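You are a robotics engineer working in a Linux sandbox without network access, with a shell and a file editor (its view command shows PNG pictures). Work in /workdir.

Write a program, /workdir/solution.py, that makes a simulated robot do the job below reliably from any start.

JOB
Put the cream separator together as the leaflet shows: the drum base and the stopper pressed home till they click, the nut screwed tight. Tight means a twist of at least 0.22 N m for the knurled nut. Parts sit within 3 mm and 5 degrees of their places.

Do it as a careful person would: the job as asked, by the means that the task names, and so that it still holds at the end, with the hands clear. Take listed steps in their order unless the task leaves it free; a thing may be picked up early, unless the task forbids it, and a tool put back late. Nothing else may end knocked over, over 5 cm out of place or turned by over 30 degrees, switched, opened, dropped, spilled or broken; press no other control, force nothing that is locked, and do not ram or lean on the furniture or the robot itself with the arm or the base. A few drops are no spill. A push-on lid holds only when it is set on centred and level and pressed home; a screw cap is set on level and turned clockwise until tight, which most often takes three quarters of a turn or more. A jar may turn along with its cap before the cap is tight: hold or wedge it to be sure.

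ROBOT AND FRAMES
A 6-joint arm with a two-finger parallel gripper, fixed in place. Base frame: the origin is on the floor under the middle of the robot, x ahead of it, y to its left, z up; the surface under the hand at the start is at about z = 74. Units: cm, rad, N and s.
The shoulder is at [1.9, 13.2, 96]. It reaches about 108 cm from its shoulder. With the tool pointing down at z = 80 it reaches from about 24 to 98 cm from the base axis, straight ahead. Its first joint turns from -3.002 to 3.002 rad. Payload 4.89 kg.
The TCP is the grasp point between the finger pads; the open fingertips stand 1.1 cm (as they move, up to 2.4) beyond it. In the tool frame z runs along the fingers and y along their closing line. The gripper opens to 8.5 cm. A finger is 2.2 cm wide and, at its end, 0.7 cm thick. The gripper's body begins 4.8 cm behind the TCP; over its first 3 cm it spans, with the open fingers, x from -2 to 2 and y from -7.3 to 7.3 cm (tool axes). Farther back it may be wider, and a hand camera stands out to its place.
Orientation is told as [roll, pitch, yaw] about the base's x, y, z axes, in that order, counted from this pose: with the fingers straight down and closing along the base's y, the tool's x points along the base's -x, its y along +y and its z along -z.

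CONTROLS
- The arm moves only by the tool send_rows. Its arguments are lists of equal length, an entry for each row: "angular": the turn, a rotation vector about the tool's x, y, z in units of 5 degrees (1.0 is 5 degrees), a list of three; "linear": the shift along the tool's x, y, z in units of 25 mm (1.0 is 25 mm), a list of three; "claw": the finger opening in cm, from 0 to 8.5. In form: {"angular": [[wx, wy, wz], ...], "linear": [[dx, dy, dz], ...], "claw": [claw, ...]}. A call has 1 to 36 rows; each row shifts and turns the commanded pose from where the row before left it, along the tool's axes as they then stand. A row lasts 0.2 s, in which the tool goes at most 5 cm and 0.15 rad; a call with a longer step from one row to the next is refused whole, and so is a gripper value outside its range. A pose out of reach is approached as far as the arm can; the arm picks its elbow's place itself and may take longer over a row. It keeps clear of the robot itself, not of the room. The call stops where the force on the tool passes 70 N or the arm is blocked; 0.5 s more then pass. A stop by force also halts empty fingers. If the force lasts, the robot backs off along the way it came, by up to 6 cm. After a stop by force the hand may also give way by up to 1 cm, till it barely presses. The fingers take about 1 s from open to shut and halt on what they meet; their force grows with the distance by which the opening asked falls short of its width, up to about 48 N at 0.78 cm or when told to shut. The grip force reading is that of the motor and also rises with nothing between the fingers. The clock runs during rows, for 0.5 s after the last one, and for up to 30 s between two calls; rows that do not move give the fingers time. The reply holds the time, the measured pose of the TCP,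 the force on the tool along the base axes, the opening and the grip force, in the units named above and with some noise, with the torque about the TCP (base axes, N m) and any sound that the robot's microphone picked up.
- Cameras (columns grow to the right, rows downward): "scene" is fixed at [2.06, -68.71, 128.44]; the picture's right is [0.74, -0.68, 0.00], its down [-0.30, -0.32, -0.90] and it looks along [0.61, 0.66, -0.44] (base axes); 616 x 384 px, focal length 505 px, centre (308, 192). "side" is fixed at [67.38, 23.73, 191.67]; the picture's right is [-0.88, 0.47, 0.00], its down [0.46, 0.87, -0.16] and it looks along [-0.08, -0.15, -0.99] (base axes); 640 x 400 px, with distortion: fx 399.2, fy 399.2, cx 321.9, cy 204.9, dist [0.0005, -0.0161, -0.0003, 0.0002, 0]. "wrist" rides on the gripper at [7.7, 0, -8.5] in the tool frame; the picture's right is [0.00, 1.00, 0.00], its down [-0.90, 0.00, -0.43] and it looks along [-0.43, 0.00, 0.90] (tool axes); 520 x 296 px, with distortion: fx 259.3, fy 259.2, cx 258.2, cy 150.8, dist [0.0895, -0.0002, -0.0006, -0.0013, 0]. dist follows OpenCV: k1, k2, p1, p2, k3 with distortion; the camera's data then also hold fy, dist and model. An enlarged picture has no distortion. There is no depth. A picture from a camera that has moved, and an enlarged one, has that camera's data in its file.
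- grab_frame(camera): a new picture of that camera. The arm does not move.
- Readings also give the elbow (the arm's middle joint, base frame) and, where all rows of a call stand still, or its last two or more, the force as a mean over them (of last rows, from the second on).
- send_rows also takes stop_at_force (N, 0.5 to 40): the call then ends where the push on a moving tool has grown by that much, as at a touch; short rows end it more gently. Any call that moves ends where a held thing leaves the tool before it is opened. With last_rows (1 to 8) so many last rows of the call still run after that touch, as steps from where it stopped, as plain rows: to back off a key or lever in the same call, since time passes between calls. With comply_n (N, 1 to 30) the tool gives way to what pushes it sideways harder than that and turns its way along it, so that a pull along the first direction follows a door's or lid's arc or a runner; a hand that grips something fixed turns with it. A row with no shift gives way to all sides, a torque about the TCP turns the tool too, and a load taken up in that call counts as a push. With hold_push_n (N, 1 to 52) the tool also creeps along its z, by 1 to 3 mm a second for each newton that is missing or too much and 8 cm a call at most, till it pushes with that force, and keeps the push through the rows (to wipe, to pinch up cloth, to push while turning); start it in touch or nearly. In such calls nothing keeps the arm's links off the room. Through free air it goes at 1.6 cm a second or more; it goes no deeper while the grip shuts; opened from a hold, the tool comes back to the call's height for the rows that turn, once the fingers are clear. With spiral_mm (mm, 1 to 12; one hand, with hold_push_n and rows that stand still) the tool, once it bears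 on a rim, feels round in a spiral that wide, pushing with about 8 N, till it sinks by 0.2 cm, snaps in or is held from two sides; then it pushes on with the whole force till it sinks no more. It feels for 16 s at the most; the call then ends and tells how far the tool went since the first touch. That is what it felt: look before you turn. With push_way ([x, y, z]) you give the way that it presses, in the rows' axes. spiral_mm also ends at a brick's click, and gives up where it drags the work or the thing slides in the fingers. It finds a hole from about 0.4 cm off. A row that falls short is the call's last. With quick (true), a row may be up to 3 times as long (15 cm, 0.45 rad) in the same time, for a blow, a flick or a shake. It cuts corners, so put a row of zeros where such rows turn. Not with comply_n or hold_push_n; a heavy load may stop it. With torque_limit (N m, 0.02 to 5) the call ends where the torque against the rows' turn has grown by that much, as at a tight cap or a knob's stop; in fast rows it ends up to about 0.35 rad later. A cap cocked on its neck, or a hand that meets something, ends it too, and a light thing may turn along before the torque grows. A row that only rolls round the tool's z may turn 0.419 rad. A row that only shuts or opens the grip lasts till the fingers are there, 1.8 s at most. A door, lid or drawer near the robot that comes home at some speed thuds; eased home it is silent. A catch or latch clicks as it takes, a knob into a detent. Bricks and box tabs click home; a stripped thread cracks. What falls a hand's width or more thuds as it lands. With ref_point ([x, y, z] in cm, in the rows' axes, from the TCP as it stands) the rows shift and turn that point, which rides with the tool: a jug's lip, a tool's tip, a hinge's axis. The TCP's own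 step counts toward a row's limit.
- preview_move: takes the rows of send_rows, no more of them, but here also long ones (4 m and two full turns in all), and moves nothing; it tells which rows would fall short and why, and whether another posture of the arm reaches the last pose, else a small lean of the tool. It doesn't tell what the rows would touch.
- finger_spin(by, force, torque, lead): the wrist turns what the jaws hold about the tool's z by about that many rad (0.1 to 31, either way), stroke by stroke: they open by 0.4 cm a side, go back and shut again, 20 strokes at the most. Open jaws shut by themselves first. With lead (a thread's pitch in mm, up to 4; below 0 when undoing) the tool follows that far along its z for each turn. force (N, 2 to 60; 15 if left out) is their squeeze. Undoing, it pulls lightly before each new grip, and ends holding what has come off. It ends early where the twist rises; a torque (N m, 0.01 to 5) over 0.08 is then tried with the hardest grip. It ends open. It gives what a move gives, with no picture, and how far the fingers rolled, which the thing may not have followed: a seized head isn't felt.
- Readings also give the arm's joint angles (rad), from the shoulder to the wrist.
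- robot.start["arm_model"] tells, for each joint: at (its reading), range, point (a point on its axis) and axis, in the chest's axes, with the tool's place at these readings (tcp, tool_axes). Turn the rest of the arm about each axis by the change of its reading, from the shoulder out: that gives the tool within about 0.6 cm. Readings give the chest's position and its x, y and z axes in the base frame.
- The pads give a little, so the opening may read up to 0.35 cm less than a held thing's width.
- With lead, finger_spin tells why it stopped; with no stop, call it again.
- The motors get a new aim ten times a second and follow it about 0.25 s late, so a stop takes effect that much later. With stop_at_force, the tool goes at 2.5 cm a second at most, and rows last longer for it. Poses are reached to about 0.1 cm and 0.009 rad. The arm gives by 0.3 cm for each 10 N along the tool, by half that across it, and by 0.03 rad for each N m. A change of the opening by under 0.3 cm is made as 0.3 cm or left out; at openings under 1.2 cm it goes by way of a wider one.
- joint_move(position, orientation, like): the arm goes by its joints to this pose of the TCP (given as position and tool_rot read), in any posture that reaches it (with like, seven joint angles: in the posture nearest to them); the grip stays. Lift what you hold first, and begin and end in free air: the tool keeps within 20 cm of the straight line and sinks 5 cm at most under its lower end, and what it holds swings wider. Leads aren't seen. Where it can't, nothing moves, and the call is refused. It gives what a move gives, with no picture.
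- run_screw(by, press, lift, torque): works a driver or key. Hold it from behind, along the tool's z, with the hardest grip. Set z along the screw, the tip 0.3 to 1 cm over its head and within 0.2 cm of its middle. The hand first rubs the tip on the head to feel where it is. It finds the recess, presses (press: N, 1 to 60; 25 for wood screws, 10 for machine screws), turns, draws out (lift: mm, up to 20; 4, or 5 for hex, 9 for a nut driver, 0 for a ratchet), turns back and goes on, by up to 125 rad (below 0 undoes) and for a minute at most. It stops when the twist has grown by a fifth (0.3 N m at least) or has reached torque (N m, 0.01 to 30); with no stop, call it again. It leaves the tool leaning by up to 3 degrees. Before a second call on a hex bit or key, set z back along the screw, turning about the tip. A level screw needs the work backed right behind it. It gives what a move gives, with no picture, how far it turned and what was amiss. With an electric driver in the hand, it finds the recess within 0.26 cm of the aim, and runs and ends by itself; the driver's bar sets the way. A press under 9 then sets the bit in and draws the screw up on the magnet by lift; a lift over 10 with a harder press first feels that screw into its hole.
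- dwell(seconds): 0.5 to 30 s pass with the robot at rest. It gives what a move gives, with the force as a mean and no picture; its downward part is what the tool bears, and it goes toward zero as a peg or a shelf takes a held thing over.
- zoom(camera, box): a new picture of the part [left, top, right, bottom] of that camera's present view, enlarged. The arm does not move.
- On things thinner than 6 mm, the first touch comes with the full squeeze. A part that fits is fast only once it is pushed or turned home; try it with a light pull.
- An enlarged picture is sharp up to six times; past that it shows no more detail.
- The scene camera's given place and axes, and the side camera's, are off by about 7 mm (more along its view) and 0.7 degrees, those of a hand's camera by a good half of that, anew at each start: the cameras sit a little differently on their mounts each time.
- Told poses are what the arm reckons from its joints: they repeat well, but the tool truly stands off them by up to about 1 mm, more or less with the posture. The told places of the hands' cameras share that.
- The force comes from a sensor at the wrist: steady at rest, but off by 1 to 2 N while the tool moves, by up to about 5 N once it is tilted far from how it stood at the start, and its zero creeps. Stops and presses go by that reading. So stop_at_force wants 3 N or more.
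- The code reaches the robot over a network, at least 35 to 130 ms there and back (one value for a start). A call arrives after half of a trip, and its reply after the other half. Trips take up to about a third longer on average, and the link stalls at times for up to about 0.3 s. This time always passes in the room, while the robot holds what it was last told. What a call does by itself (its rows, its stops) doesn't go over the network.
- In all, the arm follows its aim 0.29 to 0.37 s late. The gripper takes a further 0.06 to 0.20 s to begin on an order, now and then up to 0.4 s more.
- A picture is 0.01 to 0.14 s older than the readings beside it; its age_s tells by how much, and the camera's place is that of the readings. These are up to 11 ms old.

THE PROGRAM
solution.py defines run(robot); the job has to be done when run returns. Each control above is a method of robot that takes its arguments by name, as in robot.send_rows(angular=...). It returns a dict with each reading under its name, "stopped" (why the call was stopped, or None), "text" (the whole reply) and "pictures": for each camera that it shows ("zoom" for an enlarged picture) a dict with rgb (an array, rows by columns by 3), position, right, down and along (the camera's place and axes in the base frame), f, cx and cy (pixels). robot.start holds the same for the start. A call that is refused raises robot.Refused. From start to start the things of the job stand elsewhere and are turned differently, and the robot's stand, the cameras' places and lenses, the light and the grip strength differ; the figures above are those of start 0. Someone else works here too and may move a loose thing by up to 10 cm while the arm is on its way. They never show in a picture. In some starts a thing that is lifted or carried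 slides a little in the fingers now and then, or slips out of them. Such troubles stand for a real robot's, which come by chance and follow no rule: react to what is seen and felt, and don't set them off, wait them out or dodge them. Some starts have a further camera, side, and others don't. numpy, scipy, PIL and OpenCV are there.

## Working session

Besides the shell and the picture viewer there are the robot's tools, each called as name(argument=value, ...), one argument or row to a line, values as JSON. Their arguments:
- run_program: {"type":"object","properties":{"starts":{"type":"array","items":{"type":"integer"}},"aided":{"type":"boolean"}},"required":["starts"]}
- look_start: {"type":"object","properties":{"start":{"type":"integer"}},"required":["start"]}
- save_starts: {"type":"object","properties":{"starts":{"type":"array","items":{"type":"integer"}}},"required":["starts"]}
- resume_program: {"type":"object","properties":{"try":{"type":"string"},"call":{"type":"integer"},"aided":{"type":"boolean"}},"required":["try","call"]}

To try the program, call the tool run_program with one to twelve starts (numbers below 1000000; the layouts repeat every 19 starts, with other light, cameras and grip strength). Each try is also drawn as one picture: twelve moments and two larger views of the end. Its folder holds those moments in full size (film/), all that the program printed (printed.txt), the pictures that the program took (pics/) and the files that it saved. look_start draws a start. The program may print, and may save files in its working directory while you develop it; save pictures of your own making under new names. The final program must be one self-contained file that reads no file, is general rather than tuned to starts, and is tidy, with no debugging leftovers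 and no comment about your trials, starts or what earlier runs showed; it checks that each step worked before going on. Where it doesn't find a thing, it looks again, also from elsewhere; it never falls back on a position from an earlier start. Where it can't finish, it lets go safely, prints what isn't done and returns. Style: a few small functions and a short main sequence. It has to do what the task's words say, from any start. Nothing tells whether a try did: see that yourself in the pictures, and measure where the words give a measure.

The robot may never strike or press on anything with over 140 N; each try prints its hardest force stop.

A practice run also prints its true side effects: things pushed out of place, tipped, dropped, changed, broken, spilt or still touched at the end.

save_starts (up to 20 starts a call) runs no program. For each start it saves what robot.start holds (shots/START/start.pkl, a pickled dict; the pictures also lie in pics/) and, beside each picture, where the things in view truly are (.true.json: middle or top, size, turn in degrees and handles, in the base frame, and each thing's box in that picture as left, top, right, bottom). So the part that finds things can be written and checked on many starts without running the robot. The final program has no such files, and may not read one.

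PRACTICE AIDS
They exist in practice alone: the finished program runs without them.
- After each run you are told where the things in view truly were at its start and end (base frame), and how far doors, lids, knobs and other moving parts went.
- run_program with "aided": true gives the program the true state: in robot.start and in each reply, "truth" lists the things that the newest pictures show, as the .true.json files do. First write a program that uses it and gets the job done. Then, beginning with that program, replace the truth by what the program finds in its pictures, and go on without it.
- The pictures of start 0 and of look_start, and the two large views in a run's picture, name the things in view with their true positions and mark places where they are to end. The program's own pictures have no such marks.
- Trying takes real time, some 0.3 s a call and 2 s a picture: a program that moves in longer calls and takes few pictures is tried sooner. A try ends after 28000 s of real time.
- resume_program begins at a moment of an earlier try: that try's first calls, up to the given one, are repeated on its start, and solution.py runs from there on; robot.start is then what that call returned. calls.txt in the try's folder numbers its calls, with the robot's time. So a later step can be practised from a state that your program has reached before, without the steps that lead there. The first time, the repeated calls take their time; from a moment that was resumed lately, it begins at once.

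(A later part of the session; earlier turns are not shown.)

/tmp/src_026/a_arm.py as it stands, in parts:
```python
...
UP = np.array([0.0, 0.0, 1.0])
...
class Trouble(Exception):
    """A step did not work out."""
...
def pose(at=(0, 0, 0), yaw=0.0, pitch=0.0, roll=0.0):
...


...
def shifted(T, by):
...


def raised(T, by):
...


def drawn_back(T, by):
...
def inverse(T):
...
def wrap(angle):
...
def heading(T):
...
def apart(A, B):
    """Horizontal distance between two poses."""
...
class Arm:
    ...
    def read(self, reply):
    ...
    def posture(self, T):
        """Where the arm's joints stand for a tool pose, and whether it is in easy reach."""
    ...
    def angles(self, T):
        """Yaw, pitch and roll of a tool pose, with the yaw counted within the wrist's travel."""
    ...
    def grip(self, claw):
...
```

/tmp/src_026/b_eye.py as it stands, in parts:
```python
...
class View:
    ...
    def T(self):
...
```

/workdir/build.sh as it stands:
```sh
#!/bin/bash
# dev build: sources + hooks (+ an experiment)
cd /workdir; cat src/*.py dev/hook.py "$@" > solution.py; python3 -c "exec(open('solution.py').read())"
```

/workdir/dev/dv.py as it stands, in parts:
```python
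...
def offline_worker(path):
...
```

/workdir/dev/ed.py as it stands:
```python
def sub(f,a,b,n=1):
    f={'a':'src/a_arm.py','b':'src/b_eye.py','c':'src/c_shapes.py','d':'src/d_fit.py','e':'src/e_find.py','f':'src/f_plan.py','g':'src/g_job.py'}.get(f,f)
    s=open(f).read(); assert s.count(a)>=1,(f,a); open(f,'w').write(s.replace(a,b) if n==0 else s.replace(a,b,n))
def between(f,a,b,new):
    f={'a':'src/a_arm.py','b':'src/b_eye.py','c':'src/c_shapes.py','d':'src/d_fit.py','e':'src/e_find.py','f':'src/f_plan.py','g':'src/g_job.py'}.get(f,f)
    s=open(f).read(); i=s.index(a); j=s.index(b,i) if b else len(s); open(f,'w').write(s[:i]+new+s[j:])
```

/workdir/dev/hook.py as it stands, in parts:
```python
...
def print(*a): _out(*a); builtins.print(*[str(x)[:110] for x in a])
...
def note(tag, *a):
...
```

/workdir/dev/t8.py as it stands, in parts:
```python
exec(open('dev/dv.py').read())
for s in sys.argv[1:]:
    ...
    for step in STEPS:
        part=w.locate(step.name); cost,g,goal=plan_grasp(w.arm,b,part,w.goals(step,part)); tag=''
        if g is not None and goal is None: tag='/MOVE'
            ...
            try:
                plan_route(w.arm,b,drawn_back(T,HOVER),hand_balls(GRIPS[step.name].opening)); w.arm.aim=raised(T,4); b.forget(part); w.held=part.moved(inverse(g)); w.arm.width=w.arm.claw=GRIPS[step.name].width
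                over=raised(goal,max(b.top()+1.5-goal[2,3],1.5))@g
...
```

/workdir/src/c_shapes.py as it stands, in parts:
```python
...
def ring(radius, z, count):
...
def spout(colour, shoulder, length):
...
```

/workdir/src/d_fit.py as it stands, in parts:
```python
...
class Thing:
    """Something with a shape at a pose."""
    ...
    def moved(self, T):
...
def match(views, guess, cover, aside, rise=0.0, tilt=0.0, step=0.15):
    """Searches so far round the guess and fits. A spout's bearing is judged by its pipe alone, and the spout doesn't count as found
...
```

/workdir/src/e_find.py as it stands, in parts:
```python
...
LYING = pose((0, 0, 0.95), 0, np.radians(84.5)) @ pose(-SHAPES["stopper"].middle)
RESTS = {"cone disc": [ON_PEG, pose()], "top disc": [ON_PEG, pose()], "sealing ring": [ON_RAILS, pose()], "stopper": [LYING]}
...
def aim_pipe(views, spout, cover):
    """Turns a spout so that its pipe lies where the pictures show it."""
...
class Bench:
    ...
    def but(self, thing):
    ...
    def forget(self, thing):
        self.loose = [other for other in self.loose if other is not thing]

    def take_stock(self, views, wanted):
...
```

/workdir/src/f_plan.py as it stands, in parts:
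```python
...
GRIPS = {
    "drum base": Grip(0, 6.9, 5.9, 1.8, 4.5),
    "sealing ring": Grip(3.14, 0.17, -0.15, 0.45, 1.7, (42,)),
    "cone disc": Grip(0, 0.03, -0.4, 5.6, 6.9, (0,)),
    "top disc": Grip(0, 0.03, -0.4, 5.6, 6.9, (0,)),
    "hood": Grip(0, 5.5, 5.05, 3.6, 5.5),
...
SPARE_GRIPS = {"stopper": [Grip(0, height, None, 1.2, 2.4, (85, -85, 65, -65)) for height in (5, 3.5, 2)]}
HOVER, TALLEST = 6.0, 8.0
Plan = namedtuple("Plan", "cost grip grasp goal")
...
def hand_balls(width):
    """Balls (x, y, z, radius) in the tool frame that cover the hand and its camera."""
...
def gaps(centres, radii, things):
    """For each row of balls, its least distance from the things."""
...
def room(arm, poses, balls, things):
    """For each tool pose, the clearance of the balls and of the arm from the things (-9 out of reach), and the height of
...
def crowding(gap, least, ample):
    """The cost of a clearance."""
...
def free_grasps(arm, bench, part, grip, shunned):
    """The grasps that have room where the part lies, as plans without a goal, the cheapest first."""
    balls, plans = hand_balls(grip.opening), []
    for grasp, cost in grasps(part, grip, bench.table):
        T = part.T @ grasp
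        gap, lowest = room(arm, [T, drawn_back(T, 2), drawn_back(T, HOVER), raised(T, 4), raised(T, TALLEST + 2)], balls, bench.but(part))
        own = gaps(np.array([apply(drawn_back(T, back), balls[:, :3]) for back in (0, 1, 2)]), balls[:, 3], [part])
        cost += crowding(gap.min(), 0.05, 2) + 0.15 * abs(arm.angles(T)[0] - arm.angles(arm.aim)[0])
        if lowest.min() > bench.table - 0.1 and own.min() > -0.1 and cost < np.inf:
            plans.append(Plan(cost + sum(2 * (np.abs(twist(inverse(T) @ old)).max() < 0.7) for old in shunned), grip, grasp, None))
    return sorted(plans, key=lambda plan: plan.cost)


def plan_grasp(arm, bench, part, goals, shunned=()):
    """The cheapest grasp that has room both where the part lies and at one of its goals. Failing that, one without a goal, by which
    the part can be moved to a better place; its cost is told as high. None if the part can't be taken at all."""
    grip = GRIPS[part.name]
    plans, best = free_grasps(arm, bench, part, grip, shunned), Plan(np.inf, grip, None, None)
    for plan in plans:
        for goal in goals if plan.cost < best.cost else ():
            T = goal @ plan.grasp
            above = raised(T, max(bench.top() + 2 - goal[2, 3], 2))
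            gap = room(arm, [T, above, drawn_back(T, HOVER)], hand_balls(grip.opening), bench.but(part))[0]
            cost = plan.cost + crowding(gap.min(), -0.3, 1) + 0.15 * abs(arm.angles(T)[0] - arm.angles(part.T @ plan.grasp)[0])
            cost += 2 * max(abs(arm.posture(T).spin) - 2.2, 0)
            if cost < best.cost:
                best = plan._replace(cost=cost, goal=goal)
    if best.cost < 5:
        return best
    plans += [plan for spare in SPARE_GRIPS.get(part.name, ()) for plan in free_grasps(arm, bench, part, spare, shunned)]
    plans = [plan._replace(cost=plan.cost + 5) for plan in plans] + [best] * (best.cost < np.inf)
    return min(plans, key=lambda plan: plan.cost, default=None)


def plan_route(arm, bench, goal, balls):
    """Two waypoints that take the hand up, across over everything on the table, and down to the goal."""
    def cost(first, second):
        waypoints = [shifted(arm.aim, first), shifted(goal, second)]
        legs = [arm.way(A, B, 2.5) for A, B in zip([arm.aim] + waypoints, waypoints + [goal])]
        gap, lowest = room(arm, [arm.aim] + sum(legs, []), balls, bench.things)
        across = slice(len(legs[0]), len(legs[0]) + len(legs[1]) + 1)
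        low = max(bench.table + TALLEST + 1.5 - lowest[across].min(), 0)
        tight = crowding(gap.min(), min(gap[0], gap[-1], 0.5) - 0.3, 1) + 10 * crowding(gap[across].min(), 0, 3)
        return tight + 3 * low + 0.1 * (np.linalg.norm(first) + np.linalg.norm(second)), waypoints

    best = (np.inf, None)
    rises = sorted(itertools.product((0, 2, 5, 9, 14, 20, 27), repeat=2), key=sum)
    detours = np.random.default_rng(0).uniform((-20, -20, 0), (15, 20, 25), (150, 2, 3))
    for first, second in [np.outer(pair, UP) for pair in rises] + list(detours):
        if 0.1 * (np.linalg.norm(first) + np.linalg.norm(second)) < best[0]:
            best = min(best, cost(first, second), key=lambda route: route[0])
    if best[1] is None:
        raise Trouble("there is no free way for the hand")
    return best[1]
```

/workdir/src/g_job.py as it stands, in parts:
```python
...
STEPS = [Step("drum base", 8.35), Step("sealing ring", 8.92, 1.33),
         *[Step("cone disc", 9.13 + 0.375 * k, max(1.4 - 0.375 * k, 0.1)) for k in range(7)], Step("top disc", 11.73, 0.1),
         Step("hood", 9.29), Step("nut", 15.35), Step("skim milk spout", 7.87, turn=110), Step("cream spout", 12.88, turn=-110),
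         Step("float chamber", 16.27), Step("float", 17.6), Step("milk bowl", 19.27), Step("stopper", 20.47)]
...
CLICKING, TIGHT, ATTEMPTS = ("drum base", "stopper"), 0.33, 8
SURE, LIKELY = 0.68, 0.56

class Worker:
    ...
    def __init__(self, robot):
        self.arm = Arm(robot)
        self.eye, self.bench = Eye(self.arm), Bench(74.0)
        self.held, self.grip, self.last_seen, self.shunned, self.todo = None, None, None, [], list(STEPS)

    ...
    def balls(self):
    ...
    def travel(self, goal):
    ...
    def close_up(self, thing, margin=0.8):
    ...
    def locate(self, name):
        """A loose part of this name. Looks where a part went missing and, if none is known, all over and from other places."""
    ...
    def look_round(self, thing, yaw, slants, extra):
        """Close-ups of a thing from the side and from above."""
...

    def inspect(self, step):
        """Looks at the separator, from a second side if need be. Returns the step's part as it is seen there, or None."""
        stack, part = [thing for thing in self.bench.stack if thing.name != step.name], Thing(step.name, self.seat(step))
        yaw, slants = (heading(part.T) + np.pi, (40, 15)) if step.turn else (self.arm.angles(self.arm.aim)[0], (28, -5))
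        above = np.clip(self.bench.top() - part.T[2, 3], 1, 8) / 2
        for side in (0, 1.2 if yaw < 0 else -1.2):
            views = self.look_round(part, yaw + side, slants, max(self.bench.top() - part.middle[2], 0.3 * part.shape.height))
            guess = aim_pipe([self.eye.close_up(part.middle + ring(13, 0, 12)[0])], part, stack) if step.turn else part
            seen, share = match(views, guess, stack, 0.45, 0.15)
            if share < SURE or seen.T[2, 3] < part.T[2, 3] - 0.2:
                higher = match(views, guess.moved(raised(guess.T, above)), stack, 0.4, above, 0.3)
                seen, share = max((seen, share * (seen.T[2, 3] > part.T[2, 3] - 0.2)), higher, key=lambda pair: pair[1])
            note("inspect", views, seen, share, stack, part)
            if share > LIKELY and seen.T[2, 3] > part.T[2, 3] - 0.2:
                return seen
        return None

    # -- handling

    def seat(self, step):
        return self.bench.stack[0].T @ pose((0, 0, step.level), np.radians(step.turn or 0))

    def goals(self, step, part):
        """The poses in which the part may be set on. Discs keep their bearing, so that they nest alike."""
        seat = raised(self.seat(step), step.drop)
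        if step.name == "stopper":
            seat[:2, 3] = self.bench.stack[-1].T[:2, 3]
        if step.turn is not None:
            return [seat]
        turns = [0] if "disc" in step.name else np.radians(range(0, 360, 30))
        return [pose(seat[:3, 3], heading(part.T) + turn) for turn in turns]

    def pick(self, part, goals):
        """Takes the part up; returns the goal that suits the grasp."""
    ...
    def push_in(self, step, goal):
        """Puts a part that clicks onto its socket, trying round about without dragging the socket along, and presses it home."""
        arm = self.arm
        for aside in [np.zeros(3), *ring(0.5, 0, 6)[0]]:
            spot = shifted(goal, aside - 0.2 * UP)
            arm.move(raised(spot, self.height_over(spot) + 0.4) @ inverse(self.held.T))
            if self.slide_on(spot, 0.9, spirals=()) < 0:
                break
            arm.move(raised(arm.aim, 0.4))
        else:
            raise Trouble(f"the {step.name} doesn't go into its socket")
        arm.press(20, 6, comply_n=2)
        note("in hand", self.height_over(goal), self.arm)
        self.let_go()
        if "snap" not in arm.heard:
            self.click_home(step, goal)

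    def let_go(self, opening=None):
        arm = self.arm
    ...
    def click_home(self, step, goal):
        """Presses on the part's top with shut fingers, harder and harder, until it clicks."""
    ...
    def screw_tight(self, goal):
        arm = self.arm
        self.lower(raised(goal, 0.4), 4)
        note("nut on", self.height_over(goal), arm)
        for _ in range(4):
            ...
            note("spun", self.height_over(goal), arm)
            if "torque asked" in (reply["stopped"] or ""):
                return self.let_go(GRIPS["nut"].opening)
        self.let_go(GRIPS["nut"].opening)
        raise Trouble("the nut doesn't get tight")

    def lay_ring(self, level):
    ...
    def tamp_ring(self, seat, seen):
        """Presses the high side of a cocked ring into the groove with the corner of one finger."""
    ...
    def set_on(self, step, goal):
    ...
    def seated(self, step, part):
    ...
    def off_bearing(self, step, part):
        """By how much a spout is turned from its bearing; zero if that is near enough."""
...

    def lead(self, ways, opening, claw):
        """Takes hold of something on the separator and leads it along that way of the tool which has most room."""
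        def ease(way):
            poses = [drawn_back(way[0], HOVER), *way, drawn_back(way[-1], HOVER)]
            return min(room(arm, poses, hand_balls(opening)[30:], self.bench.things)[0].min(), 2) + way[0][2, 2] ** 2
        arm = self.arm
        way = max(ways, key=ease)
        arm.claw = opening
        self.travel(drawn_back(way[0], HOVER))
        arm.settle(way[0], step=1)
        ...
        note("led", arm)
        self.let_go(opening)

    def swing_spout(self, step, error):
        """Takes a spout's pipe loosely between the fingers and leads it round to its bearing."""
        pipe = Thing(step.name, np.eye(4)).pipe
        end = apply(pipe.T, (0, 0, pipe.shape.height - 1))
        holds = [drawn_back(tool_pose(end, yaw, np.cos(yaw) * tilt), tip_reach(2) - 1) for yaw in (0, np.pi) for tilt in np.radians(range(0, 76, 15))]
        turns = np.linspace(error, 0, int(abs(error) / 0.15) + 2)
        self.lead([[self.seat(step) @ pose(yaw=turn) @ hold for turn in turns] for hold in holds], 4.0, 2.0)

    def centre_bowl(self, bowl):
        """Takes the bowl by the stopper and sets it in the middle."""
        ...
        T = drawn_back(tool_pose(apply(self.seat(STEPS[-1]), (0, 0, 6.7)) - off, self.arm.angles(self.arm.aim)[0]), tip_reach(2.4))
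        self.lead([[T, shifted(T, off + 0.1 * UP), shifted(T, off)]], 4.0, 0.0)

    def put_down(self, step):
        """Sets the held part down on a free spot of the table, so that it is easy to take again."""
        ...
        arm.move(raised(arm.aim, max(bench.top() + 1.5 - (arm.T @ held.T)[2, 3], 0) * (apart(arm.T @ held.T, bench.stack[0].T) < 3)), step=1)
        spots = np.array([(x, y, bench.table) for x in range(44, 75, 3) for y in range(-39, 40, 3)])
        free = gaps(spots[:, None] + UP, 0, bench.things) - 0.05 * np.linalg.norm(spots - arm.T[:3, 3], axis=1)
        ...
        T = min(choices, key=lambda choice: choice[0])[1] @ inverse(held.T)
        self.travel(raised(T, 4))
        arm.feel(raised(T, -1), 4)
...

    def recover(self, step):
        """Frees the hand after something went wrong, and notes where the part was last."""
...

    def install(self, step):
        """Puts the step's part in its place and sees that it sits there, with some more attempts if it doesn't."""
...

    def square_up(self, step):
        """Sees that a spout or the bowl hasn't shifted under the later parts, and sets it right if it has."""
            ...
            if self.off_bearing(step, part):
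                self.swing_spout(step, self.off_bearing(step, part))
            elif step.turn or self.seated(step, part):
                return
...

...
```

```bash
cd /workdir && cat > /tmp/e.py <<'EOF'
exec(open('dev/ed.py').read())
sub('g','SURE, LIKELY = 0.68, 0.56','SURE, LIKELY = 0.72, 0.56')
sub('g','0.33, 8\n','0.33, 10\n')
sub('e','''        self.loose = [other for other in self.loose if other is not thing]
''','''        self.loose, self.stack = ([other for other in group if other is not thing] for group in (self.loose, self.stack))
''')
between('g','    def inspect(','    # -- handling','''    def inspect(self, step):
        """Looks at the separator, from a second side if need be. Returns the step's part as it is seen there, or None."""
        bench, part, place = self.bench, Thing(step.name, self.seat(step)), STEPS.index(step) + 1
        cover, level = [thing for thing in bench.stack if thing.name != step.name], part.T[2, 3]
        over = max(thing.T[2, 3] + thing.shape.height for thing in cover) - level
        yaw, slants = (heading(part.T) + np.pi, (40, 15)) if step.turn else (self.arm.angles(self.arm.aim)[0], (28, -5))
        bench.stack[place:place + 1] = bench.stack[place:place + 1] or [part]
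        for side in (0, 1.2 if wrap(yaw) < 0 else -1.2):
            views = self.look_round(part, yaw + side, slants, max(over - part.shape.height / 2, 0.3 * part.shape.height))
            guess = aim_pipe([self.eye.close_up(part.middle + ring(13, 0, 12)[0])], part, cover) if step.turn else part
            fits, rise = [match(views, guess, cover, 0.45, 0.15)], np.clip(over, 1, 8) / 2
            if fits[0][1] < SURE:
                fits.append(match(views, guess.moved(raised(guess.T, rise)), cover, 0.4, rise, 0.3))
            seen, share = max(fits, key=lambda pair: pair[1])
            note("inspect", views, seen, share, cover, part)
            if share > LIKELY and seen.T[2, 3] > level - 0.2:
                bench.stack[place] = seen
                return seen
        return None

''')
sub('g','''self.bench.stack[-1].T[:2, 3]''','''self.bench.stack[STEPS.index(step)].T[:2, 3]''')
sub('g','''    def lead(self, ways, opening, claw):
        """Takes hold of something on the separator and leads it along that way of the tool which has most room."""
        def ease(way):
            poses = [drawn_back(way[0], HOVER), *way, drawn_back(way[-1], HOVER)]
            return min(room(arm, poses, hand_balls(opening)[30:], self.bench.things)[0].min(), 2) + way[0][2, 2] ** 2
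        arm = self.arm
        way = max(ways, key=ease)
        arm.claw = opening
''','''    def lead(self, part, ways, claw):
        """Takes hold of a part on the separator and leads it along that way of the tool which has most room."""
        def ease(way):
            poses = [drawn_back(way[0], HOVER), *way, drawn_back(way[-1], HOVER)]
            return min(room(arm, poses, hand_balls(arm.claw), self.bench.but(part))[0].min(), 1.5) + way[0][2, 2] ** 2
        arm = self.arm
        arm.claw = 4.0
        way = max(ways, key=ease)
''')
sub('g','''        self.let_go(opening)

    def swing_spout(self, step, error):''','''        self.let_go(4.0)

    def swing_spout(self, step, spout):''')
sub('g','''        pipe = Thing(step.name, np.eye(4)).pipe
''','''        pipe, error = spout.moved(np.eye(4)).pipe, self.off_bearing(step, spout)
''')
sub('g','''self.lead([[self.seat(step) @ pose(yaw=turn) @ hold for turn in turns] for hold in holds], 4.0, 2.0)''','''self.lead(spout, [[self.seat(step) @ pose(yaw=turn) @ hold for turn in turns] for hold in holds], 2.0)''')
sub('g','''self.lead([[T, shifted(T, off + 0.1 * UP), shifted(T, off)]], 4.0, 0.0)''','''self.lead(bowl, [[T, shifted(T, off + 0.1 * UP), shifted(T, off)]], 0.0)''')
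between('g','    def install(','    def square_up','''    def work_at(self, step, on_top):
        """Does what the step needs next. `on_top` is its part, if that was seen on the separator."""
        seat = self.seat(step)
        if on_top and step.name == "sealing ring" and on_top.T[2, 3] < seat[2, 3] + 1.5:
            self.tamp_ring(seat, on_top)
        elif on_top and step.turn and self.seated(step, on_top):
            self.swing_spout(step, on_top)
        else:
            if not on_top:
                del self.bench.stack[STEPS.index(step) + 1:]
            part = on_top or self.locate(step.name)
            self.set_on(step, self.pick(part, self.goals(step, part)))
        self.last_seen = seat[:2, 3]

    def done(self, step, on_top):
        if step.name in CLICKING:
            return self.fast
        return on_top and self.seated(step, on_top) and not self.off_bearing(step, on_top) and (self.fast or step.name != "nut")

    def install(self, step):
        """Works at a step until its part is seen to sit right and, where it has to be fast, is heard or felt to be so."""
        self.shunned, self.last_seen, self.fast, troubled = [], None, False, False
        for _ in range(ATTEMPTS):
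            try:
                if troubled:
                    self.recover(step)
                near = self.last_seen is not None and np.linalg.norm(self.last_seen - self.seat(step)[:2, 3]) < 7
                on_top = self.inspect(step) if near else None
                if self.done(step, on_top):
                    return
                if not self.fast:
                    self.work_at(step, on_top)
                troubled = False
            except Trouble as trouble:
                print(f"Going over it again, as {trouble}.")
                note("trouble", self.arm)
                troubled = True
        raise Trouble(f"the {step.name} could not be put in place")

''')
sub('g','''                self.swing_spout(step, self.off_bearing(step, part))
            elif step.turn or''','''                self.swing_spout(step, part)
            elif step.turn or''')
sub('g','''        if "snap" not in arm.heard:
            self.click_home(step, goal)
''','''        if "snap" not in arm.heard:
            self.click_home(step, goal)
        self.fast = True
''')
sub('g','''            if "torque asked" in (reply["stopped"] or ""):
                return self.let_go(GRIPS["nut"].opening)
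        self.let_go(GRIPS["nut"].opening)
        raise Trouble("the nut doesn't get tight")
''','''            self.fast = "torque asked" in (reply["stopped"] or "")
            if self.fast:
                break
        self.let_go(self.grip.opening)
''')
sub('g','''        self.held, self.grip, self.last_seen, self.shunned, self.todo = None, None, None, [], list(STEPS)''','''        self.held, self.grip, self.last_seen, self.fast = None, None, None, False
        self.shunned, self.todo = [], list(STEPS)''')
sub('dev/t8.py','cost,g,goal=plan_grasp(w.arm,b,part,w.goals(step,part));','cost,grip,g,goal=plan_grasp(w.arm,b,part,w.goals(step,part)) or (99,None,None,None);')
sub('dev/t8.py','hand_balls(GRIPS[step.name].opening)','hand_balls(grip.opening)')
sub('dev/t8.py','part=w.locate(step.name);','part=min([p for p in b.loose if p.name==step.name] or [Thing("stopper",pose((75.5,34,74.02),np.radians(-105))@LYING)],key=lambda p:apart(p.T,b.stack[0].T));')
EOF
python3 /tmp/e.py; ./build.sh; python3 dev/t8.py runs/026_start11/bench.pkl runs/026_start9/bench.pkl 0 1 2 3 4 5
```

```text
Traceback (most recent call last):
  File "/workdir/dev/t8.py", line 5, in <module>
    part=min([p for p in b.loose if p.name==step.name] or [Thing("stopper",pose((75.5,34,74.02),np.radians(-105))@LYING)],key=lambda p:apart(p.T,b.stack[0].T)); cost,grip,g,goal=plan_grasp(w.arm,b,part,w.goals(step,part)) or (99,None,None,None); tag=''
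                                                                                                                                                                                  ~~~~~~~~~~^^^^^^^^^^^^^^^^^^^^^^^^^^^^^^^^^
  File "/workdir/src/f_plan.py", line 113, in plan_grasp
    plans = [plan._replace(cost=plan.cost + 5) for plan in plans] + [best] * (best.cost < np.inf)
                                                                    ~~~~~~~^~~~~~~~~~~~~~~~~~~~~~
TypeError: can't multiply sequence by non-int of type 'numpy.bool'
```

```bash
cd /workdir && cat > /tmp/e.py <<'EOF'
exec(open('dev/ed.py').read())
sub('f','''+ [best] * (best.cost < np.inf)''','''+ [best] * (best.goal is not None)''')
EOF
python3 /tmp/e.py; ./build.sh; python3 dev/t8.py runs/026_start11/bench.pkl runs/026_start9/bench.pkl 0 1 2 3 4 5
cat > dev/y6.py <<'EOF'
exec(open('dev/dv.py').read())
w=offline_worker('runs/026_start9/bench.pkl'); b=w.bench; b.loose=[]
b.stack+= [Thing(s.name,w.seat(s)) for s in STEPS]
w.arm.follow=lambda poses,**k: setattr(w.arm,'aim',poses[-1]) or setattr(w.arm,'T',poses[-1])
def tr(goal): plan_route(w.arm,b,goal,w.balls()); w.arm.aim=w.arm.T=goal; print('  travel',goal[:3,3].round(1),np.degrees(w.arm.angles(goal)).round(), room(w.arm,[goal],w.balls(),b.things)[0].round(2))
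w.travel=tr
for k in (10,11):
  for err in (.2,-.3,1.5):
    s=STEPS[k+2]; sp=b.stack[k+3]; sp.T=w.seat(s)@pose(yaw=err); print(s.name,err); w.swing_spout(s,sp); sp.T=w.seat(s)
w.centre_bowl(b.stack[-2])
b.stack.pop(); w.grip=SPARE_GRIPS['stopper'][1]; part=Thing("stopper",pose((75.5,34,74.02),np.radians(-105))@LYING); pl=free_grasps(w.arm,b,part,w.grip,[])[0]
w.arm.aim=w.arm.T=raised(part.T@pl.grasp,4); w.held=part.moved(inverse(pl.grasp)); t0=time.time(); w.put_down(STEPS[-1]); print(time.time()-t0)
EOF
python3 dev/y6.py
```

```text
runs/026_start11/bench.pkl 6s seali 5.2/41 | cone  1.3 | cone  1.3 | cone  1.3 | cone  1.3 | skim  3.2/11 | stopp 7.9/MOVE
runs/026_start9/bench.pkl 6s seali 5.2/41 | cone  1.3 | cone  1.3 | cone  1.3 | cone  1.3 | skim  3.0/11 | float 1.1/11 | stopp 5.8/17
0 7s seali 5.2/41 | cone  1.4 | cone  1.3 | cone  1.3 | cone  1.3 | skim  2.8/12 | float 1.2/11 | stopp 1.9/17
1 7s seali 5.2/41 | cone  1.4 | cone  1.3 | cone  1.3 | cone  1.3 | skim  3.0/11 | stopp 4.9/22
2 7s seali 5.2/42 | cone  1.3 | cone  1.3 | cone  1.3 | cone  1.3 | skim  2.8/11 | stopp 0.8/39
3 7s seali 5.2/41 | cone  1.3 | cone  1.3 | cone  1.3 | cone  1.3 | skim  2.8/11 | stopp 0.6/39
4 8s seali 5.2/41 | cone  1.3 | cone  1.3 | cone  1.3 | cone  1.3 | skim  3.0/12 | float 1.0 | stopp 0.8/39
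5 7s seali 5.2/42 | cone  1.3 | cone  1.3 | cone  1.3 | cone  1.3 | skim  3.2/12 | stopp 1.5/28
skim milk spout 0.2
  travel [51.7 12.  91.2] [-59. -30.   0.] [3.]
skim milk spout -0.3
  travel [58.3 14.  91.2] [-87. -30.   0.] [3.]
skim milk spout 1.5
  travel [45.5 -3.8 91.2] [ 16. -30.  -0.] [3.]
cream spout 0.2
  travel [ 56.9 -13.9  93.6] [ 81. -45.  -0.] [3.]
cream spout -0.3
  travel [ 50.5 -11.2  93.6] [ 53. -45.  -0.] [3.]
cream spout 1.5
  travel [71.8 -5.7 93.6] [-24.  45.  -0.] [3.]
  travel [ 59.    0.  109.6] [-110.    0.    0.] [3.]
  travel [73.3 21.  80.5] [180.   1.   0.] [-9.]
3.3077473640441895
```

```bash
cd /workdir && cat >> dev/y6.py <<'EOF'
held=part.moved(inverse(pl.grasp)); w.held=held; w.arm.claw=0; w.arm.width=1.2
rest=LYING; rest = min((rest @ pose(yaw=spin) for spin in np.radians(range(0, 360, 3))), key=lambda T: (T @ inverse(held.T))[2, 2])
for yaw in np.radians(range(0,360,45)):
    T=pose((73,21,74),yaw)@rest@inverse(held.T); s=w.arm.posture(T); print(np.degrees(w.arm.angles(T)).round(), s.ok, round(s.spin,2), round(s.stretch,1), room(w.arm,[T],w.balls(),b.things))
EOF
python3 dev/y6.py | tail -8
```

```text
[180.   1.   0.] False -3.03 58.2 (array([-9.]), array([73.68125015]))
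[-135.    1.    0.] True 2.46 58.3 (array([-5.625]), array([73.68125015]))
[-90.   1.   0.] True 1.67 58.9 (array([-5.59999999]), array([73.68125015]))
[-45.   1.   0.] True 0.89 59.6 (array([-5.27523261]), array([73.68125015]))
[-0.  1.  0.] True 0.11 60.0 (array([-4.65155029]), array([73.68125015]))
[45.  1.  0.] True -0.67 60.0 (array([-4.33147275]), array([73.68125015]))
[90.  1.  0.] True -1.45 59.4 (array([-4.5413177]), array([73.68125015]))
[135.   1.   0.] True -2.23 58.7 (array([-5.1761626]), array([73.68125015]))
```

```bash
cd /workdir && cat > /tmp/e.py <<'EOF'
exec(open('dev/ed.py').read())
sub('f','best.cost < 5:','best.cost < REGRASP:')
sub('f','cost=plan.cost + 5)','cost=plan.cost + REGRASP)')
sub('f','HOVER, TALLEST = 6.0, 8.0','HOVER, TALLEST, REGRASP = 6.0, 8.0, 7.0')
between('g','        spots = np.array([(x, y, bench.table) for x in range(44','        self.travel(raised(T, 4))','''        T = plan_put_down(arm, bench, held, self.balls(), lambda part: self.goals(step, part)) @ inverse(held.T)
''')
sub('f','''def plan_route(''','''def plan_put_down(arm, bench, held, balls, goals_of):
    """A pose on a free spot of the table from which the held part is easy to take again."""
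    spots = np.array([(x, y, bench.table) for x in range(44, 75, 3) for y in range(-39, 40, 3)])
    spots = spots[gaps(spots[:, None] + UP, 0, bench.things) > min(held.shape.bound + 2, 8)]
    rest = RESTS.get(held.name, [pose()])[-1]
    rest = min((rest @ pose(yaw=spin) for spin in np.radians(range(0, 360, 3))), key=lambda T: (T @ inverse(held.T))[2, 2])
    choices = []
    for yaw in np.radians(range(0, 360, 45)):
        poses = [pose(spot, yaw) @ rest for spot in spots]
        gap = room(arm, [T @ inverse(held.T) for T in poses], balls, bench.things)[0]
        best = np.argmax(gap.clip(None, 3) - 0.02 * np.linalg.norm(spots - arm.T[:3, 3], axis=1))
        plan = plan_grasp(arm, bench, held.moved(poses[best]), goals_of(held.moved(poses[best])))
        choices.append((min(crowding(gap[best], 0, 3), 99) + (plan.cost if plan else 20), poses[best]))
    return min(choices, key=lambda choice: choice[0])[1]


def plan_route(''')
EOF
python3 /tmp/e.py; ./build.sh; python3 dev/y6.py | tail -10 | head -2
```

```text
  travel [ 44.  -14.3  80.5] [90.  1.  0.] [3.]
3.4924075603485107
```

run_program(
  starts=[4,5,10,13,14,15,16],
)

```text
start 4: the program ran to its end; ended at 2118 s after 997 calls; force stops 0; side effects: sk stopper on the floor; picture: runs/027_start4/film.png
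truly, at the start (base frame, cm): sealing ring middle [75.2, 29.2, 75.9], turned -108.0 degrees; cone disc middle [54.3, 33.2, 77.1], turned -88.0 degrees; cone disc middle [54.6, 24.7, 77.1], turned -88.0 degrees; cone disc middle [54.8, 16.2, 77.1], turned -88.0 degrees; cone disc middle [55.1, 7.7, 77.1], turned -88.0 degrees; cone disc middle [62.8, 33.4, 77.1], turned -88.0 degrees; cone disc middle [63.1, 24.9, 77.1], turned -88.0 degrees; cone disc middle [63.3, 16.4, 77.1], turned -88.0 degrees; top disc middle [63.6, 8.0, 77.5], turned -88.0 degrees; drum hood middle [85.4, 12.6, 77.0], turned -94.0 degrees; skim milk spout middle [58.7, -9.7, 76.9], turned 58.0 degrees; cream spout middle [56.3, -43.7, 76.1], turned -29.0 degrees; float chamber middle [79.5, -25.0, 75.9], turned -59.0 degrees; yellow float middle [82.9, -7.5, 74.8], turned -116.0 degrees; milk bowl middle [79.8, -49.9, 77.5], turned 121.0 degrees; drum base middle [80.2, 1.7, 77.9], turned -97.0 degrees
truly, at the end (base frame, cm): sealing ring middle [68.9, -9.9, 83.1], turned -110.0 degrees; cone disc middle [69.0, -10.0, 86.3], turned -83.0 degrees; cone disc middle [69.0, -10.0, 85.6], turned -82.0 degrees; cone disc middle [69.0, -10.0, 84.8], turned -84.0 degrees; cone disc middle [69.0, -10.0, 84.1], turned -85.0 degrees; cone disc middle [69.0, -10.0, 85.9], turned -83.0 degrees; cone disc middle [69.0, -10.0, 85.2], turned -83.0 degrees; cone disc middle [69.0, -10.0, 84.5], turned -84.0 degrees; top disc middle [69.0, -10.0, 87.1], turned -83.0 degrees; drum hood middle [69.1, -10.0, 86.3], turned -94.0 degrees; skim milk spout middle [67.9, -7.2, 84.7], turned 110.0 degrees; cream spout middle [68.2, -12.1, 88.9], turned -112.0 degrees; float chamber middle [69.0, -10.0, 92.1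], turned -58.0 degrees; yellow float middle [69.1, -10.0, 92.3], turned -145.0 degrees; milk bowl middle [69.0, -10.0, 96.7], turned 120.0 degrees; drum base middle [69.0, -10.0, 86.3], turned -96.0 degrees
Going over it again, as the arm was stopped on its way: stopped in row 8: the arm was blocked (hand on somethi
Going over it again, as the stopper is not to be seen.
Going over it again, as the stopper is not to be seen.
Going over it again, as the stopper is not to be seen.
Going over it again, as the stopper is not to be seen.
Going over it again, as the stopper is not to be seen.
Going over it again, as the stopper is not to be seen.
Going over it again, as the stopper is not to be seen.
Going over it again, as the stopper is not to be seen.
Going over it again, as the stopper is not to be seen.
Stopped, as the stopper could not be put in place. Not put on: stopper.

start 5: the program ran to its end; ended at 1063 s after 451 calls; force stops 0; side effects: none; picture: runs/027_start5/film.png
truly, at the start (base frame, cm): sealing ring middle [67.6, 32.0, 75.9], turned -72.0 degrees; cone disc middle [46.0, 38.8, 77.1], turned -94.0 degrees; cone disc middle [45.4, 30.3, 77.1], turned -94.0 degrees; cone disc middle [44.8, 21.8, 77.1], turned -94.0 degrees; cone disc middle [44.3, 13.3, 77.1], turned -94.0 degrees; cone disc middle [54.4, 38.2, 77.1], turned -94.0 degrees; cone disc middle [53.9, 29.8, 77.1], turned -94.0 degrees; cone disc middle [53.3, 21.3, 77.1], turned -94.0 degrees; top disc middle [52.8, 12.8, 77.5], turned -94.0 degrees; drum hood middle [68.2, 19.6, 77.0], turned -147.0 degrees; skim milk spout middle [50.6, -23.8, 76.9], turned -58.0 degrees; cream spout middle [53.8, -45.9, 76.1], turned 3.0 degrees; float chamber middle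 [80.3, -18.8, 75.9], turned -66.0 degrees; yellow float middle [71.3, 6.6, 74.8], turned 60.0 degrees; milk bowl middle [79.3, -45.0, 77.5], turned -79.0 degrees; drum base middle [47.7, -1.4, 77.9], turned 106.0 degrees
truly, at the end (base frame, cm): sealing ring middle [59.0, -5.0, 83.1], turned -67.0 degrees; cone disc middle [59.0, -5.0, 86.3], turned -90.0 degrees; cone disc middle [59.0, -5.0, 85.6], turned -90.0 degrees; cone disc middle [58.9, -5.0, 84.8], turned -91.0 degrees; cone disc middle [58.9, -5.0, 84.1], turned -89.0 degrees; cone disc middle [59.0, -5.0, 85.9], turned -90.0 degrees; cone disc middle [58.9, -5.0, 85.2], turned -90.0 degrees; cone disc middle [58.9, -5.0, 84.5], turned -92.0 degrees; top disc middle [59.0, -5.0, 87.1], turned -94.0 degrees; drum hood middle [59.0, -5.0, 86.3], turned -149.0 degrees; skim milk spout middle [58.1, -2.2, 84.7], turned 110.0 degrees; cream spout middle [58.3, -7.2, 88.9], turned -109.0 degrees; float chamber middle [59.0, -5.1, 92.1], turned -67.0 degrees; yellow float middle [59.1, -5.0, 92.3], turned 60.0 degrees; milk bowl middle [59.0, -5.2, 96.7], turned -81.0 degrees; drum base middle [59.0, -5.0, 86.3], turned 106.0 degrees
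Going over it again, as the stopper doesn't sit right in the fingers.
The separator is put together.

start 10: the program ran to its end; ended at 1112 s after 429 calls; force stops 0; side effects: none; picture: runs/027_start10/film.png
truly, at the start (base frame, cm): sealing ring middle [64.9, 25.0, 75.9], turned -89.0 degrees; cone disc middle [45.4, 30.7, 77.1], turned -95.0 degrees; cone disc middle [44.7, 22.2, 77.1], turned -95.0 degrees; cone disc middle [43.9, 13.7, 77.1], turned -95.0 degrees; cone disc middle [43.2, 5.3, 77.1], turned -95.0 degrees; cone disc middle [53.9, 29.9, 77.1], turned -95.0 degrees; cone disc middle [53.1, 21.4, 77.1], turned -95.0 degrees; cone disc middle [52.4, 13.0, 77.1], turned -95.0 degrees; top disc middle [51.6, 4.5, 77.5], turned -95.0 degrees; drum hood middle [68.1, 14.5, 77.0], turned 25.0 degrees; skim milk spout middle [50.9, -30.3, 76.9], turned 96.0 degrees; cream spout middle [46.5, -52.4, 76.1], turned 19.0 degrees; float chamber middle [69.9, -29.3, 75.9], turned -82.0 degrees; yellow float middle [78.2, -17.2, 74.8], turned -113.0 degrees; milk bowl middle [70.8, -51.7, 77.5], turned 46.0 degrees; drum base middle [68.5, 3.0, 77.9], turned 140.0 degrees
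truly, at the end (base frame, cm): sealing ring middle [58.9, -10.0, 83.1], turned -82.0 degrees; cone disc middle [59.0, -10.0, 86.3], turned -93.0 degrees; cone disc middle [59.0, -10.0, 85.6], turned -93.0 degrees; cone disc middle [58.9, -10.0, 84.8], turned -94.0 degrees; cone disc middle [58.9, -10.0, 84.1], turned -95.0 degrees; cone disc middle [59.0, -10.0, 85.9], turned -93.0 degrees; cone disc middle [58.9, -10.0, 85.2], turned -93.0 degrees; cone disc middle [58.9, -10.0, 84.5], turned -94.0 degrees; top disc middle [59.0, -10.0, 87.1], turned -93.0 degrees; drum hood middle [59.1, -10.1, 86.3], turned 25.0 degrees; skim milk spout middle [57.8, -7.3, 84.7], turned 115.0 degrees; cream spout middle [59.4, -12.2, 88.9], turned -84.0 degrees; float chamber middle [69.9, -29.3, 75.9], turned -82.0 degrees; yellow float middle [78.2, -17.2, 74.8], turned -113.0 degrees; milk bowl middle [70.8, -51.7, 77.5], turned 46.0 degrees; drum base middle [59.0, -10.0, 86.3], turned 139.0 degrees
Stopped, as the cream spout could not be put in place. Not put on: cream spout, float chamber, float, milk bow

start 13: the program ran to its end; ended at 962 s after 412 calls; force stops 0; side effects: none; picture: runs/027_start13/film.png
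truly, at the start (base frame, cm): sealing ring middle [58.8, 41.4, 75.9], turned -96.0 degrees; cone disc middle [39.2, 50.1, 77.1], turned -87.0 degrees; cone disc middle [39.6, 41.6, 77.1], turned -87.0 degrees; cone disc middle [40.0, 33.1, 77.1], turned -87.0 degrees; cone disc middle [40.4, 24.6, 77.1], turned -87.0 degrees; cone disc middle [47.7, 50.5, 77.1], turned -87.0 degrees; cone disc middle [48.1, 42.0, 77.1], turned -87.0 degrees; cone disc middle [48.5, 33.5, 77.1], turned -87.0 degrees; top disc middle [48.9, 25.0, 77.5], turned -87.0 degrees; drum hood middle [66.0, 25.5, 77.0], turned -83.0 degrees; skim milk spout middle [40.4, -13.9, 76.9], turned 51.0 degrees; cream spout middle [42.6, -37.0, 76.1], turned -175.0 degrees; float chamber middle [81.3, 0.7, 75.9], turned -113.0 degrees; yellow float middle [67.3, -7.7, 74.8], turned -16.0 degrees; milk bowl middle [65.8, -31.1, 77.5], turned -93.0 degrees; drum base middle [40.5, 10.0, 77.9], turned -102.0 degrees
truly, at the end (base frame, cm): sealing ring middle [54.0, 4.9, 83.1], turned -130.0 degrees; cone disc middle [54.1, 5.0, 86.3], turned -84.0 degrees; cone disc middle [54.0, 5.0, 85.6], turned -84.0 degrees; cone disc middle [54.0, 4.9, 84.8], turned -83.0 degrees; cone disc middle [54.0, 4.9, 84.1], turned -81.0 degrees; cone disc middle [54.1, 5.0, 85.9], turned -84.0 degrees; cone disc middle [54.0, 5.0, 85.2], turned -82.0 degrees; cone disc middle [54.0, 4.9, 84.5], turned -84.0 degrees; top disc middle [54.1, 5.0, 87.1], turned -84.0 degrees; drum hood middle [54.0, 5.0, 86.3], turned -83.0 degrees; skim milk spout middle [53.0, 7.9, 84.7], turned 111.0 degrees; cream spout middle [52.8, 3.2, 88.9], turned -123.0 degrees; float chamber middle [54.0, 5.1, 92.1], turned -117.0 degrees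; yellow float middle [54.0, 5.0, 92.3], turned -17.0 degrees; milk bowl middle [54.0, 5.1, 96.7], turned -96.0 degrees; drum base middle [54.0, 5.0, 86.3], turned -102.0 degrees
Stopped, as the cream spout isn't seen to sit right in the end. Not put on: nothing.

start 14: the program ran to its end; ended at 354 s after 178 calls; force stops 0; side effects: none; picture: runs/027_start14/film.png
truly, at the start (base frame, cm): sealing ring middle [66.7, 17.3, 75.9], turned -101.0 degrees; cone disc middle [44.5, 30.1, 77.1], turned -86.0 degrees; cone disc middle [45.1, 21.7, 77.1], turned -86.0 degrees; cone disc middle [45.6, 13.2, 77.1], turned -86.0 degrees; cone disc middle [46.2, 4.7, 77.1], turned -86.0 degrees; cone disc middle [53.0, 30.7, 77.1], turned -86.0 degrees; cone disc middle [53.5, 22.2, 77.1], turned -86.0 degrees; cone disc middle [54.1, 13.7, 77.1], turned -86.0 degrees; top disc middle [54.7, 5.3, 77.5], turned -86.0 degrees; drum hood middle [69.5, -5.0, 77.0], turned -167.0 degrees; skim milk spout middle [49.4, -30.5, 76.9], turned 73.0 degrees; cream spout middle [56.5, -58.0, 76.1], turned -135.0 degrees; float chamber middle [67.4, -35.0, 75.9], turned 61.0 degrees; yellow float middle [82.2, -18.9, 74.8], turned 7.0 degrees; milk bowl middle [78.0, -52.2, 77.5], turned -89.0 degrees; drum base middle [48.0, -9.5, 77.9], turned -142.0 degrees
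truly, at the end (base frame, cm): sealing ring middle [59.0, -15.1, 83.1], turned -128.0 degrees; cone disc middle [44.5, 30.1, 77.1], turned -86.0 degrees; cone disc middle [45.1, 21.7, 77.1], turned -86.0 degrees; cone disc middle [45.6, 13.2, 77.1], turned -86.0 degrees; cone disc middle [59.0, -15.0, 84.2], turned -87.0 degrees; cone disc middle [53.0, 30.7, 77.1], turned -86.0 degrees; cone disc middle [53.5, 22.2, 77.1], turned -86.0 degrees; cone disc middle [59.0, -15.0, 84.6], turned -81.0 degrees; top disc middle [54.7, 5.3, 77.5], turned -86.0 degrees; drum hood middle [69.5, -5.0, 77.0], turned -167.0 degrees; skim milk spout middle [49.4, -30.5, 76.9], turned 73.0 degrees; cream spout middle [56.5, -58.0, 76.1], turned -135.0 degrees; float chamber middle [67.4, -35.0, 75.9], turned 61.0 degrees; yellow float middle [82.2, -18.9, 74.8], turned 7.0 degrees; milk bowl middle [78.0, -52.2, 77.5], turned -89.0 degrees; drum base middle [59.0, -15.0, 86.3], turned -142.0 degrees
Going over it again, as there is no room to take the cone disc.
Going over it again, as there is no room to take the cone disc.
Going over it again, as there is no room to take the cone disc.
Going over it again, as there is no room to take the cone disc.
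Going over it again, as there is no room to take the cone disc.
Going over it again, as there is no room to take the cone disc.
Going over it again, as there is no room to take the cone disc.
Going over it again, as there is no room to take the cone disc.
Going over it again, as there is no room to take the cone disc.
Stopped, as the cone disc could not be put in place. Not put on: cone disc, cone disc, cone disc, cone disc, c

start 15: the program ran to its end; ended at 1029 s after 427 calls; force stops 0; side effects: none; picture: runs/027_start15/film.png
truly, at the start (base frame, cm): sealing ring middle [73.0, 29.8, 75.9], turned -82.0 degrees; cone disc middle [52.4, 39.8, 77.1], turned -97.0 degrees; cone disc middle [51.3, 31.4, 77.1], turned -97.0 degrees; cone disc middle [50.3, 23.0, 77.1], turned -97.0 degrees; cone disc middle [49.2, 14.5, 77.1], turned -97.0 degrees; cone disc middle [60.8, 38.8, 77.1], turned -97.0 degrees; cone disc middle [59.8, 30.3, 77.1], turned -97.0 degrees; cone disc middle [58.7, 21.9, 77.1], turned -97.0 degrees; top disc middle [57.6, 13.5, 77.5], turned -97.0 degrees; drum hood middle [72.5, 17.8, 77.0], turned -97.0 degrees; skim milk spout middle [49.8, -23.1, 76.9], turned -12.0 degrees; cream spout middle [57.4, -43.6, 76.1], turned -35.0 degrees; float chamber middle [88.2, -22.7, 75.9], turned -13.0 degrees; yellow float middle [85.1, -1.0, 74.8], turned 138.0 degrees; milk bowl middle [83.2, -44.5, 77.5], turned 11.0 degrees; drum base middle [69.9, -22.4, 77.9], turned -135.0 degrees
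truly, at the end (base frame, cm): sealing ring middle [64.0, -5.0, 83.1], turned -116.0 degrees; cone disc middle [64.0, -5.0, 86.3], turned -94.0 degrees; cone disc middle [64.0, -5.0, 85.6], turned -94.0 degrees; cone disc middle [64.0, -5.0, 84.8], turned -95.0 degrees; cone disc middle [64.0, -5.0, 84.1], turned -97.0 degrees; cone disc middle [64.0, -5.0, 85.9], turned -94.0 degrees; cone disc middle [64.0, -5.0, 85.2], turned -94.0 degrees; cone disc middle [64.0, -5.0, 84.5], turned -96.0 degrees; top disc middle [64.0, -5.0, 87.1], turned -94.0 degrees; drum hood middle [64.0, -4.9, 86.3], turned -97.0 degrees; skim milk spout middle [63.1, -2.3, 84.7], turned 109.0 degrees; cream spout middle [63.2, -7.2, 88.9], turned -111.0 degrees; float chamber middle [64.0, -5.0, 92.1], turned -13.0 degrees; yellow float middle [64.0, -5.0, 92.3], turned 138.0 degrees; milk bowl middle [64.0, -5.0, 96.7], turned 10.0 degrees; drum base middle [64.0, -5.0, 86.3], turned -135.0 degrees
Going over it again, as the stopper can only be set on from a better place.
The separator is put together.

start 16: the program ran to its end; ended at 1670 s after 820 calls; force stops 0; side effects: none; picture: runs/027_start16/film.png
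truly, at the start (base frame, cm): sealing ring middle [75.1, 42.0, 75.9], turned -87.0 degrees; cone disc middle [44.1, 44.5, 77.1], turned -93.0 degrees; cone disc middle [43.7, 36.0, 77.1], turned -93.0 degrees; cone disc middle [43.3, 27.5, 77.1], turned -93.0 degrees; cone disc middle [42.9, 19.0, 77.1], turned -93.0 degrees; cone disc middle [52.6, 44.0, 77.1], turned -93.0 degrees; cone disc middle [52.2, 35.6, 77.1], turned -93.0 degrees; cone disc middle [51.8, 27.1, 77.1], turned -93.0 degrees; top disc middle [51.4, 18.6, 77.5], turned -93.0 degrees; drum hood middle [68.9, 26.3, 77.0], turned -13.0 degrees; skim milk spout middle [43.1, -18.3, 76.9], turned 105.0 degrees; cream spout middle [62.1, -14.5, 76.1], turned 178.0 degrees; float chamber middle [77.0, -1.0, 75.9], turned -175.0 degrees; yellow float middle [76.9, -14.0, 74.8], turned -22.0 degrees; milk bowl middle [70.8, -36.3, 77.5], turned 179.0 degrees; drum base middle [46.3, 6.1, 77.9], turned -39.0 degrees
truly, at the end (base frame, cm): sealing ring middle [58.9, 5.0, 83.1], turned -116.0 degrees; cone disc middle [58.9, 5.0, 86.3], turned -91.0 degrees; cone disc middle [59.0, 5.0, 85.6], turned -94.0 degrees; cone disc middle [59.0, 5.0, 84.9], turned -96.0 degrees; cone disc middle [59.0, 5.0, 84.1], turned -96.0 degrees; cone disc middle [59.0, 5.0, 86.0], turned -92.0 degrees; cone disc middle [59.0, 5.0, 85.2], turned -94.0 degrees; cone disc middle [59.0, 5.0, 84.5], turned -98.0 degrees; top disc middle [58.9, 5.0, 87.1], turned -93.0 degrees; drum hood middle [62.5, 31.4, 77.0], turned 98.0 degrees; skim milk spout middle [43.1, -18.3, 76.9], turned 105.0 degrees; cream spout middle [62.1, -14.5, 76.1], turned 178.0 degrees; float chamber middle [77.0, -1.0, 75.9], turned -175.0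 degrees; yellow float middle [76.9, -14.0, 74.8], turned -22.0 degrees; milk bowl middle [70.8, -36.3, 77.5], turned 179.0 degrees; drum base middle [59.0, 5.0, 86.3], turned -38.0 degrees
Going over it again, as the arm was stopped on its way: stopped in row 6: the held thing left the tool; the co
Going over it again, as the hood is not to be seen.
Going over it again, as the hood is not to be seen.
Going over it again, as the hood is not to be seen.
Going over it again, as the hood is not to be seen.
Going over it again, as the hood is not where it was.
Going over it again, as the hood is not to be seen.
Going over it again, as the hood is not to be seen.
Going over it again, as the hood is not to be seen.
Going over it again, as the hood is not to be seen.
Stopped, as the hood could not be put in place. Not put on: hood, nut, skim milk spout, cream spout, float cha
```

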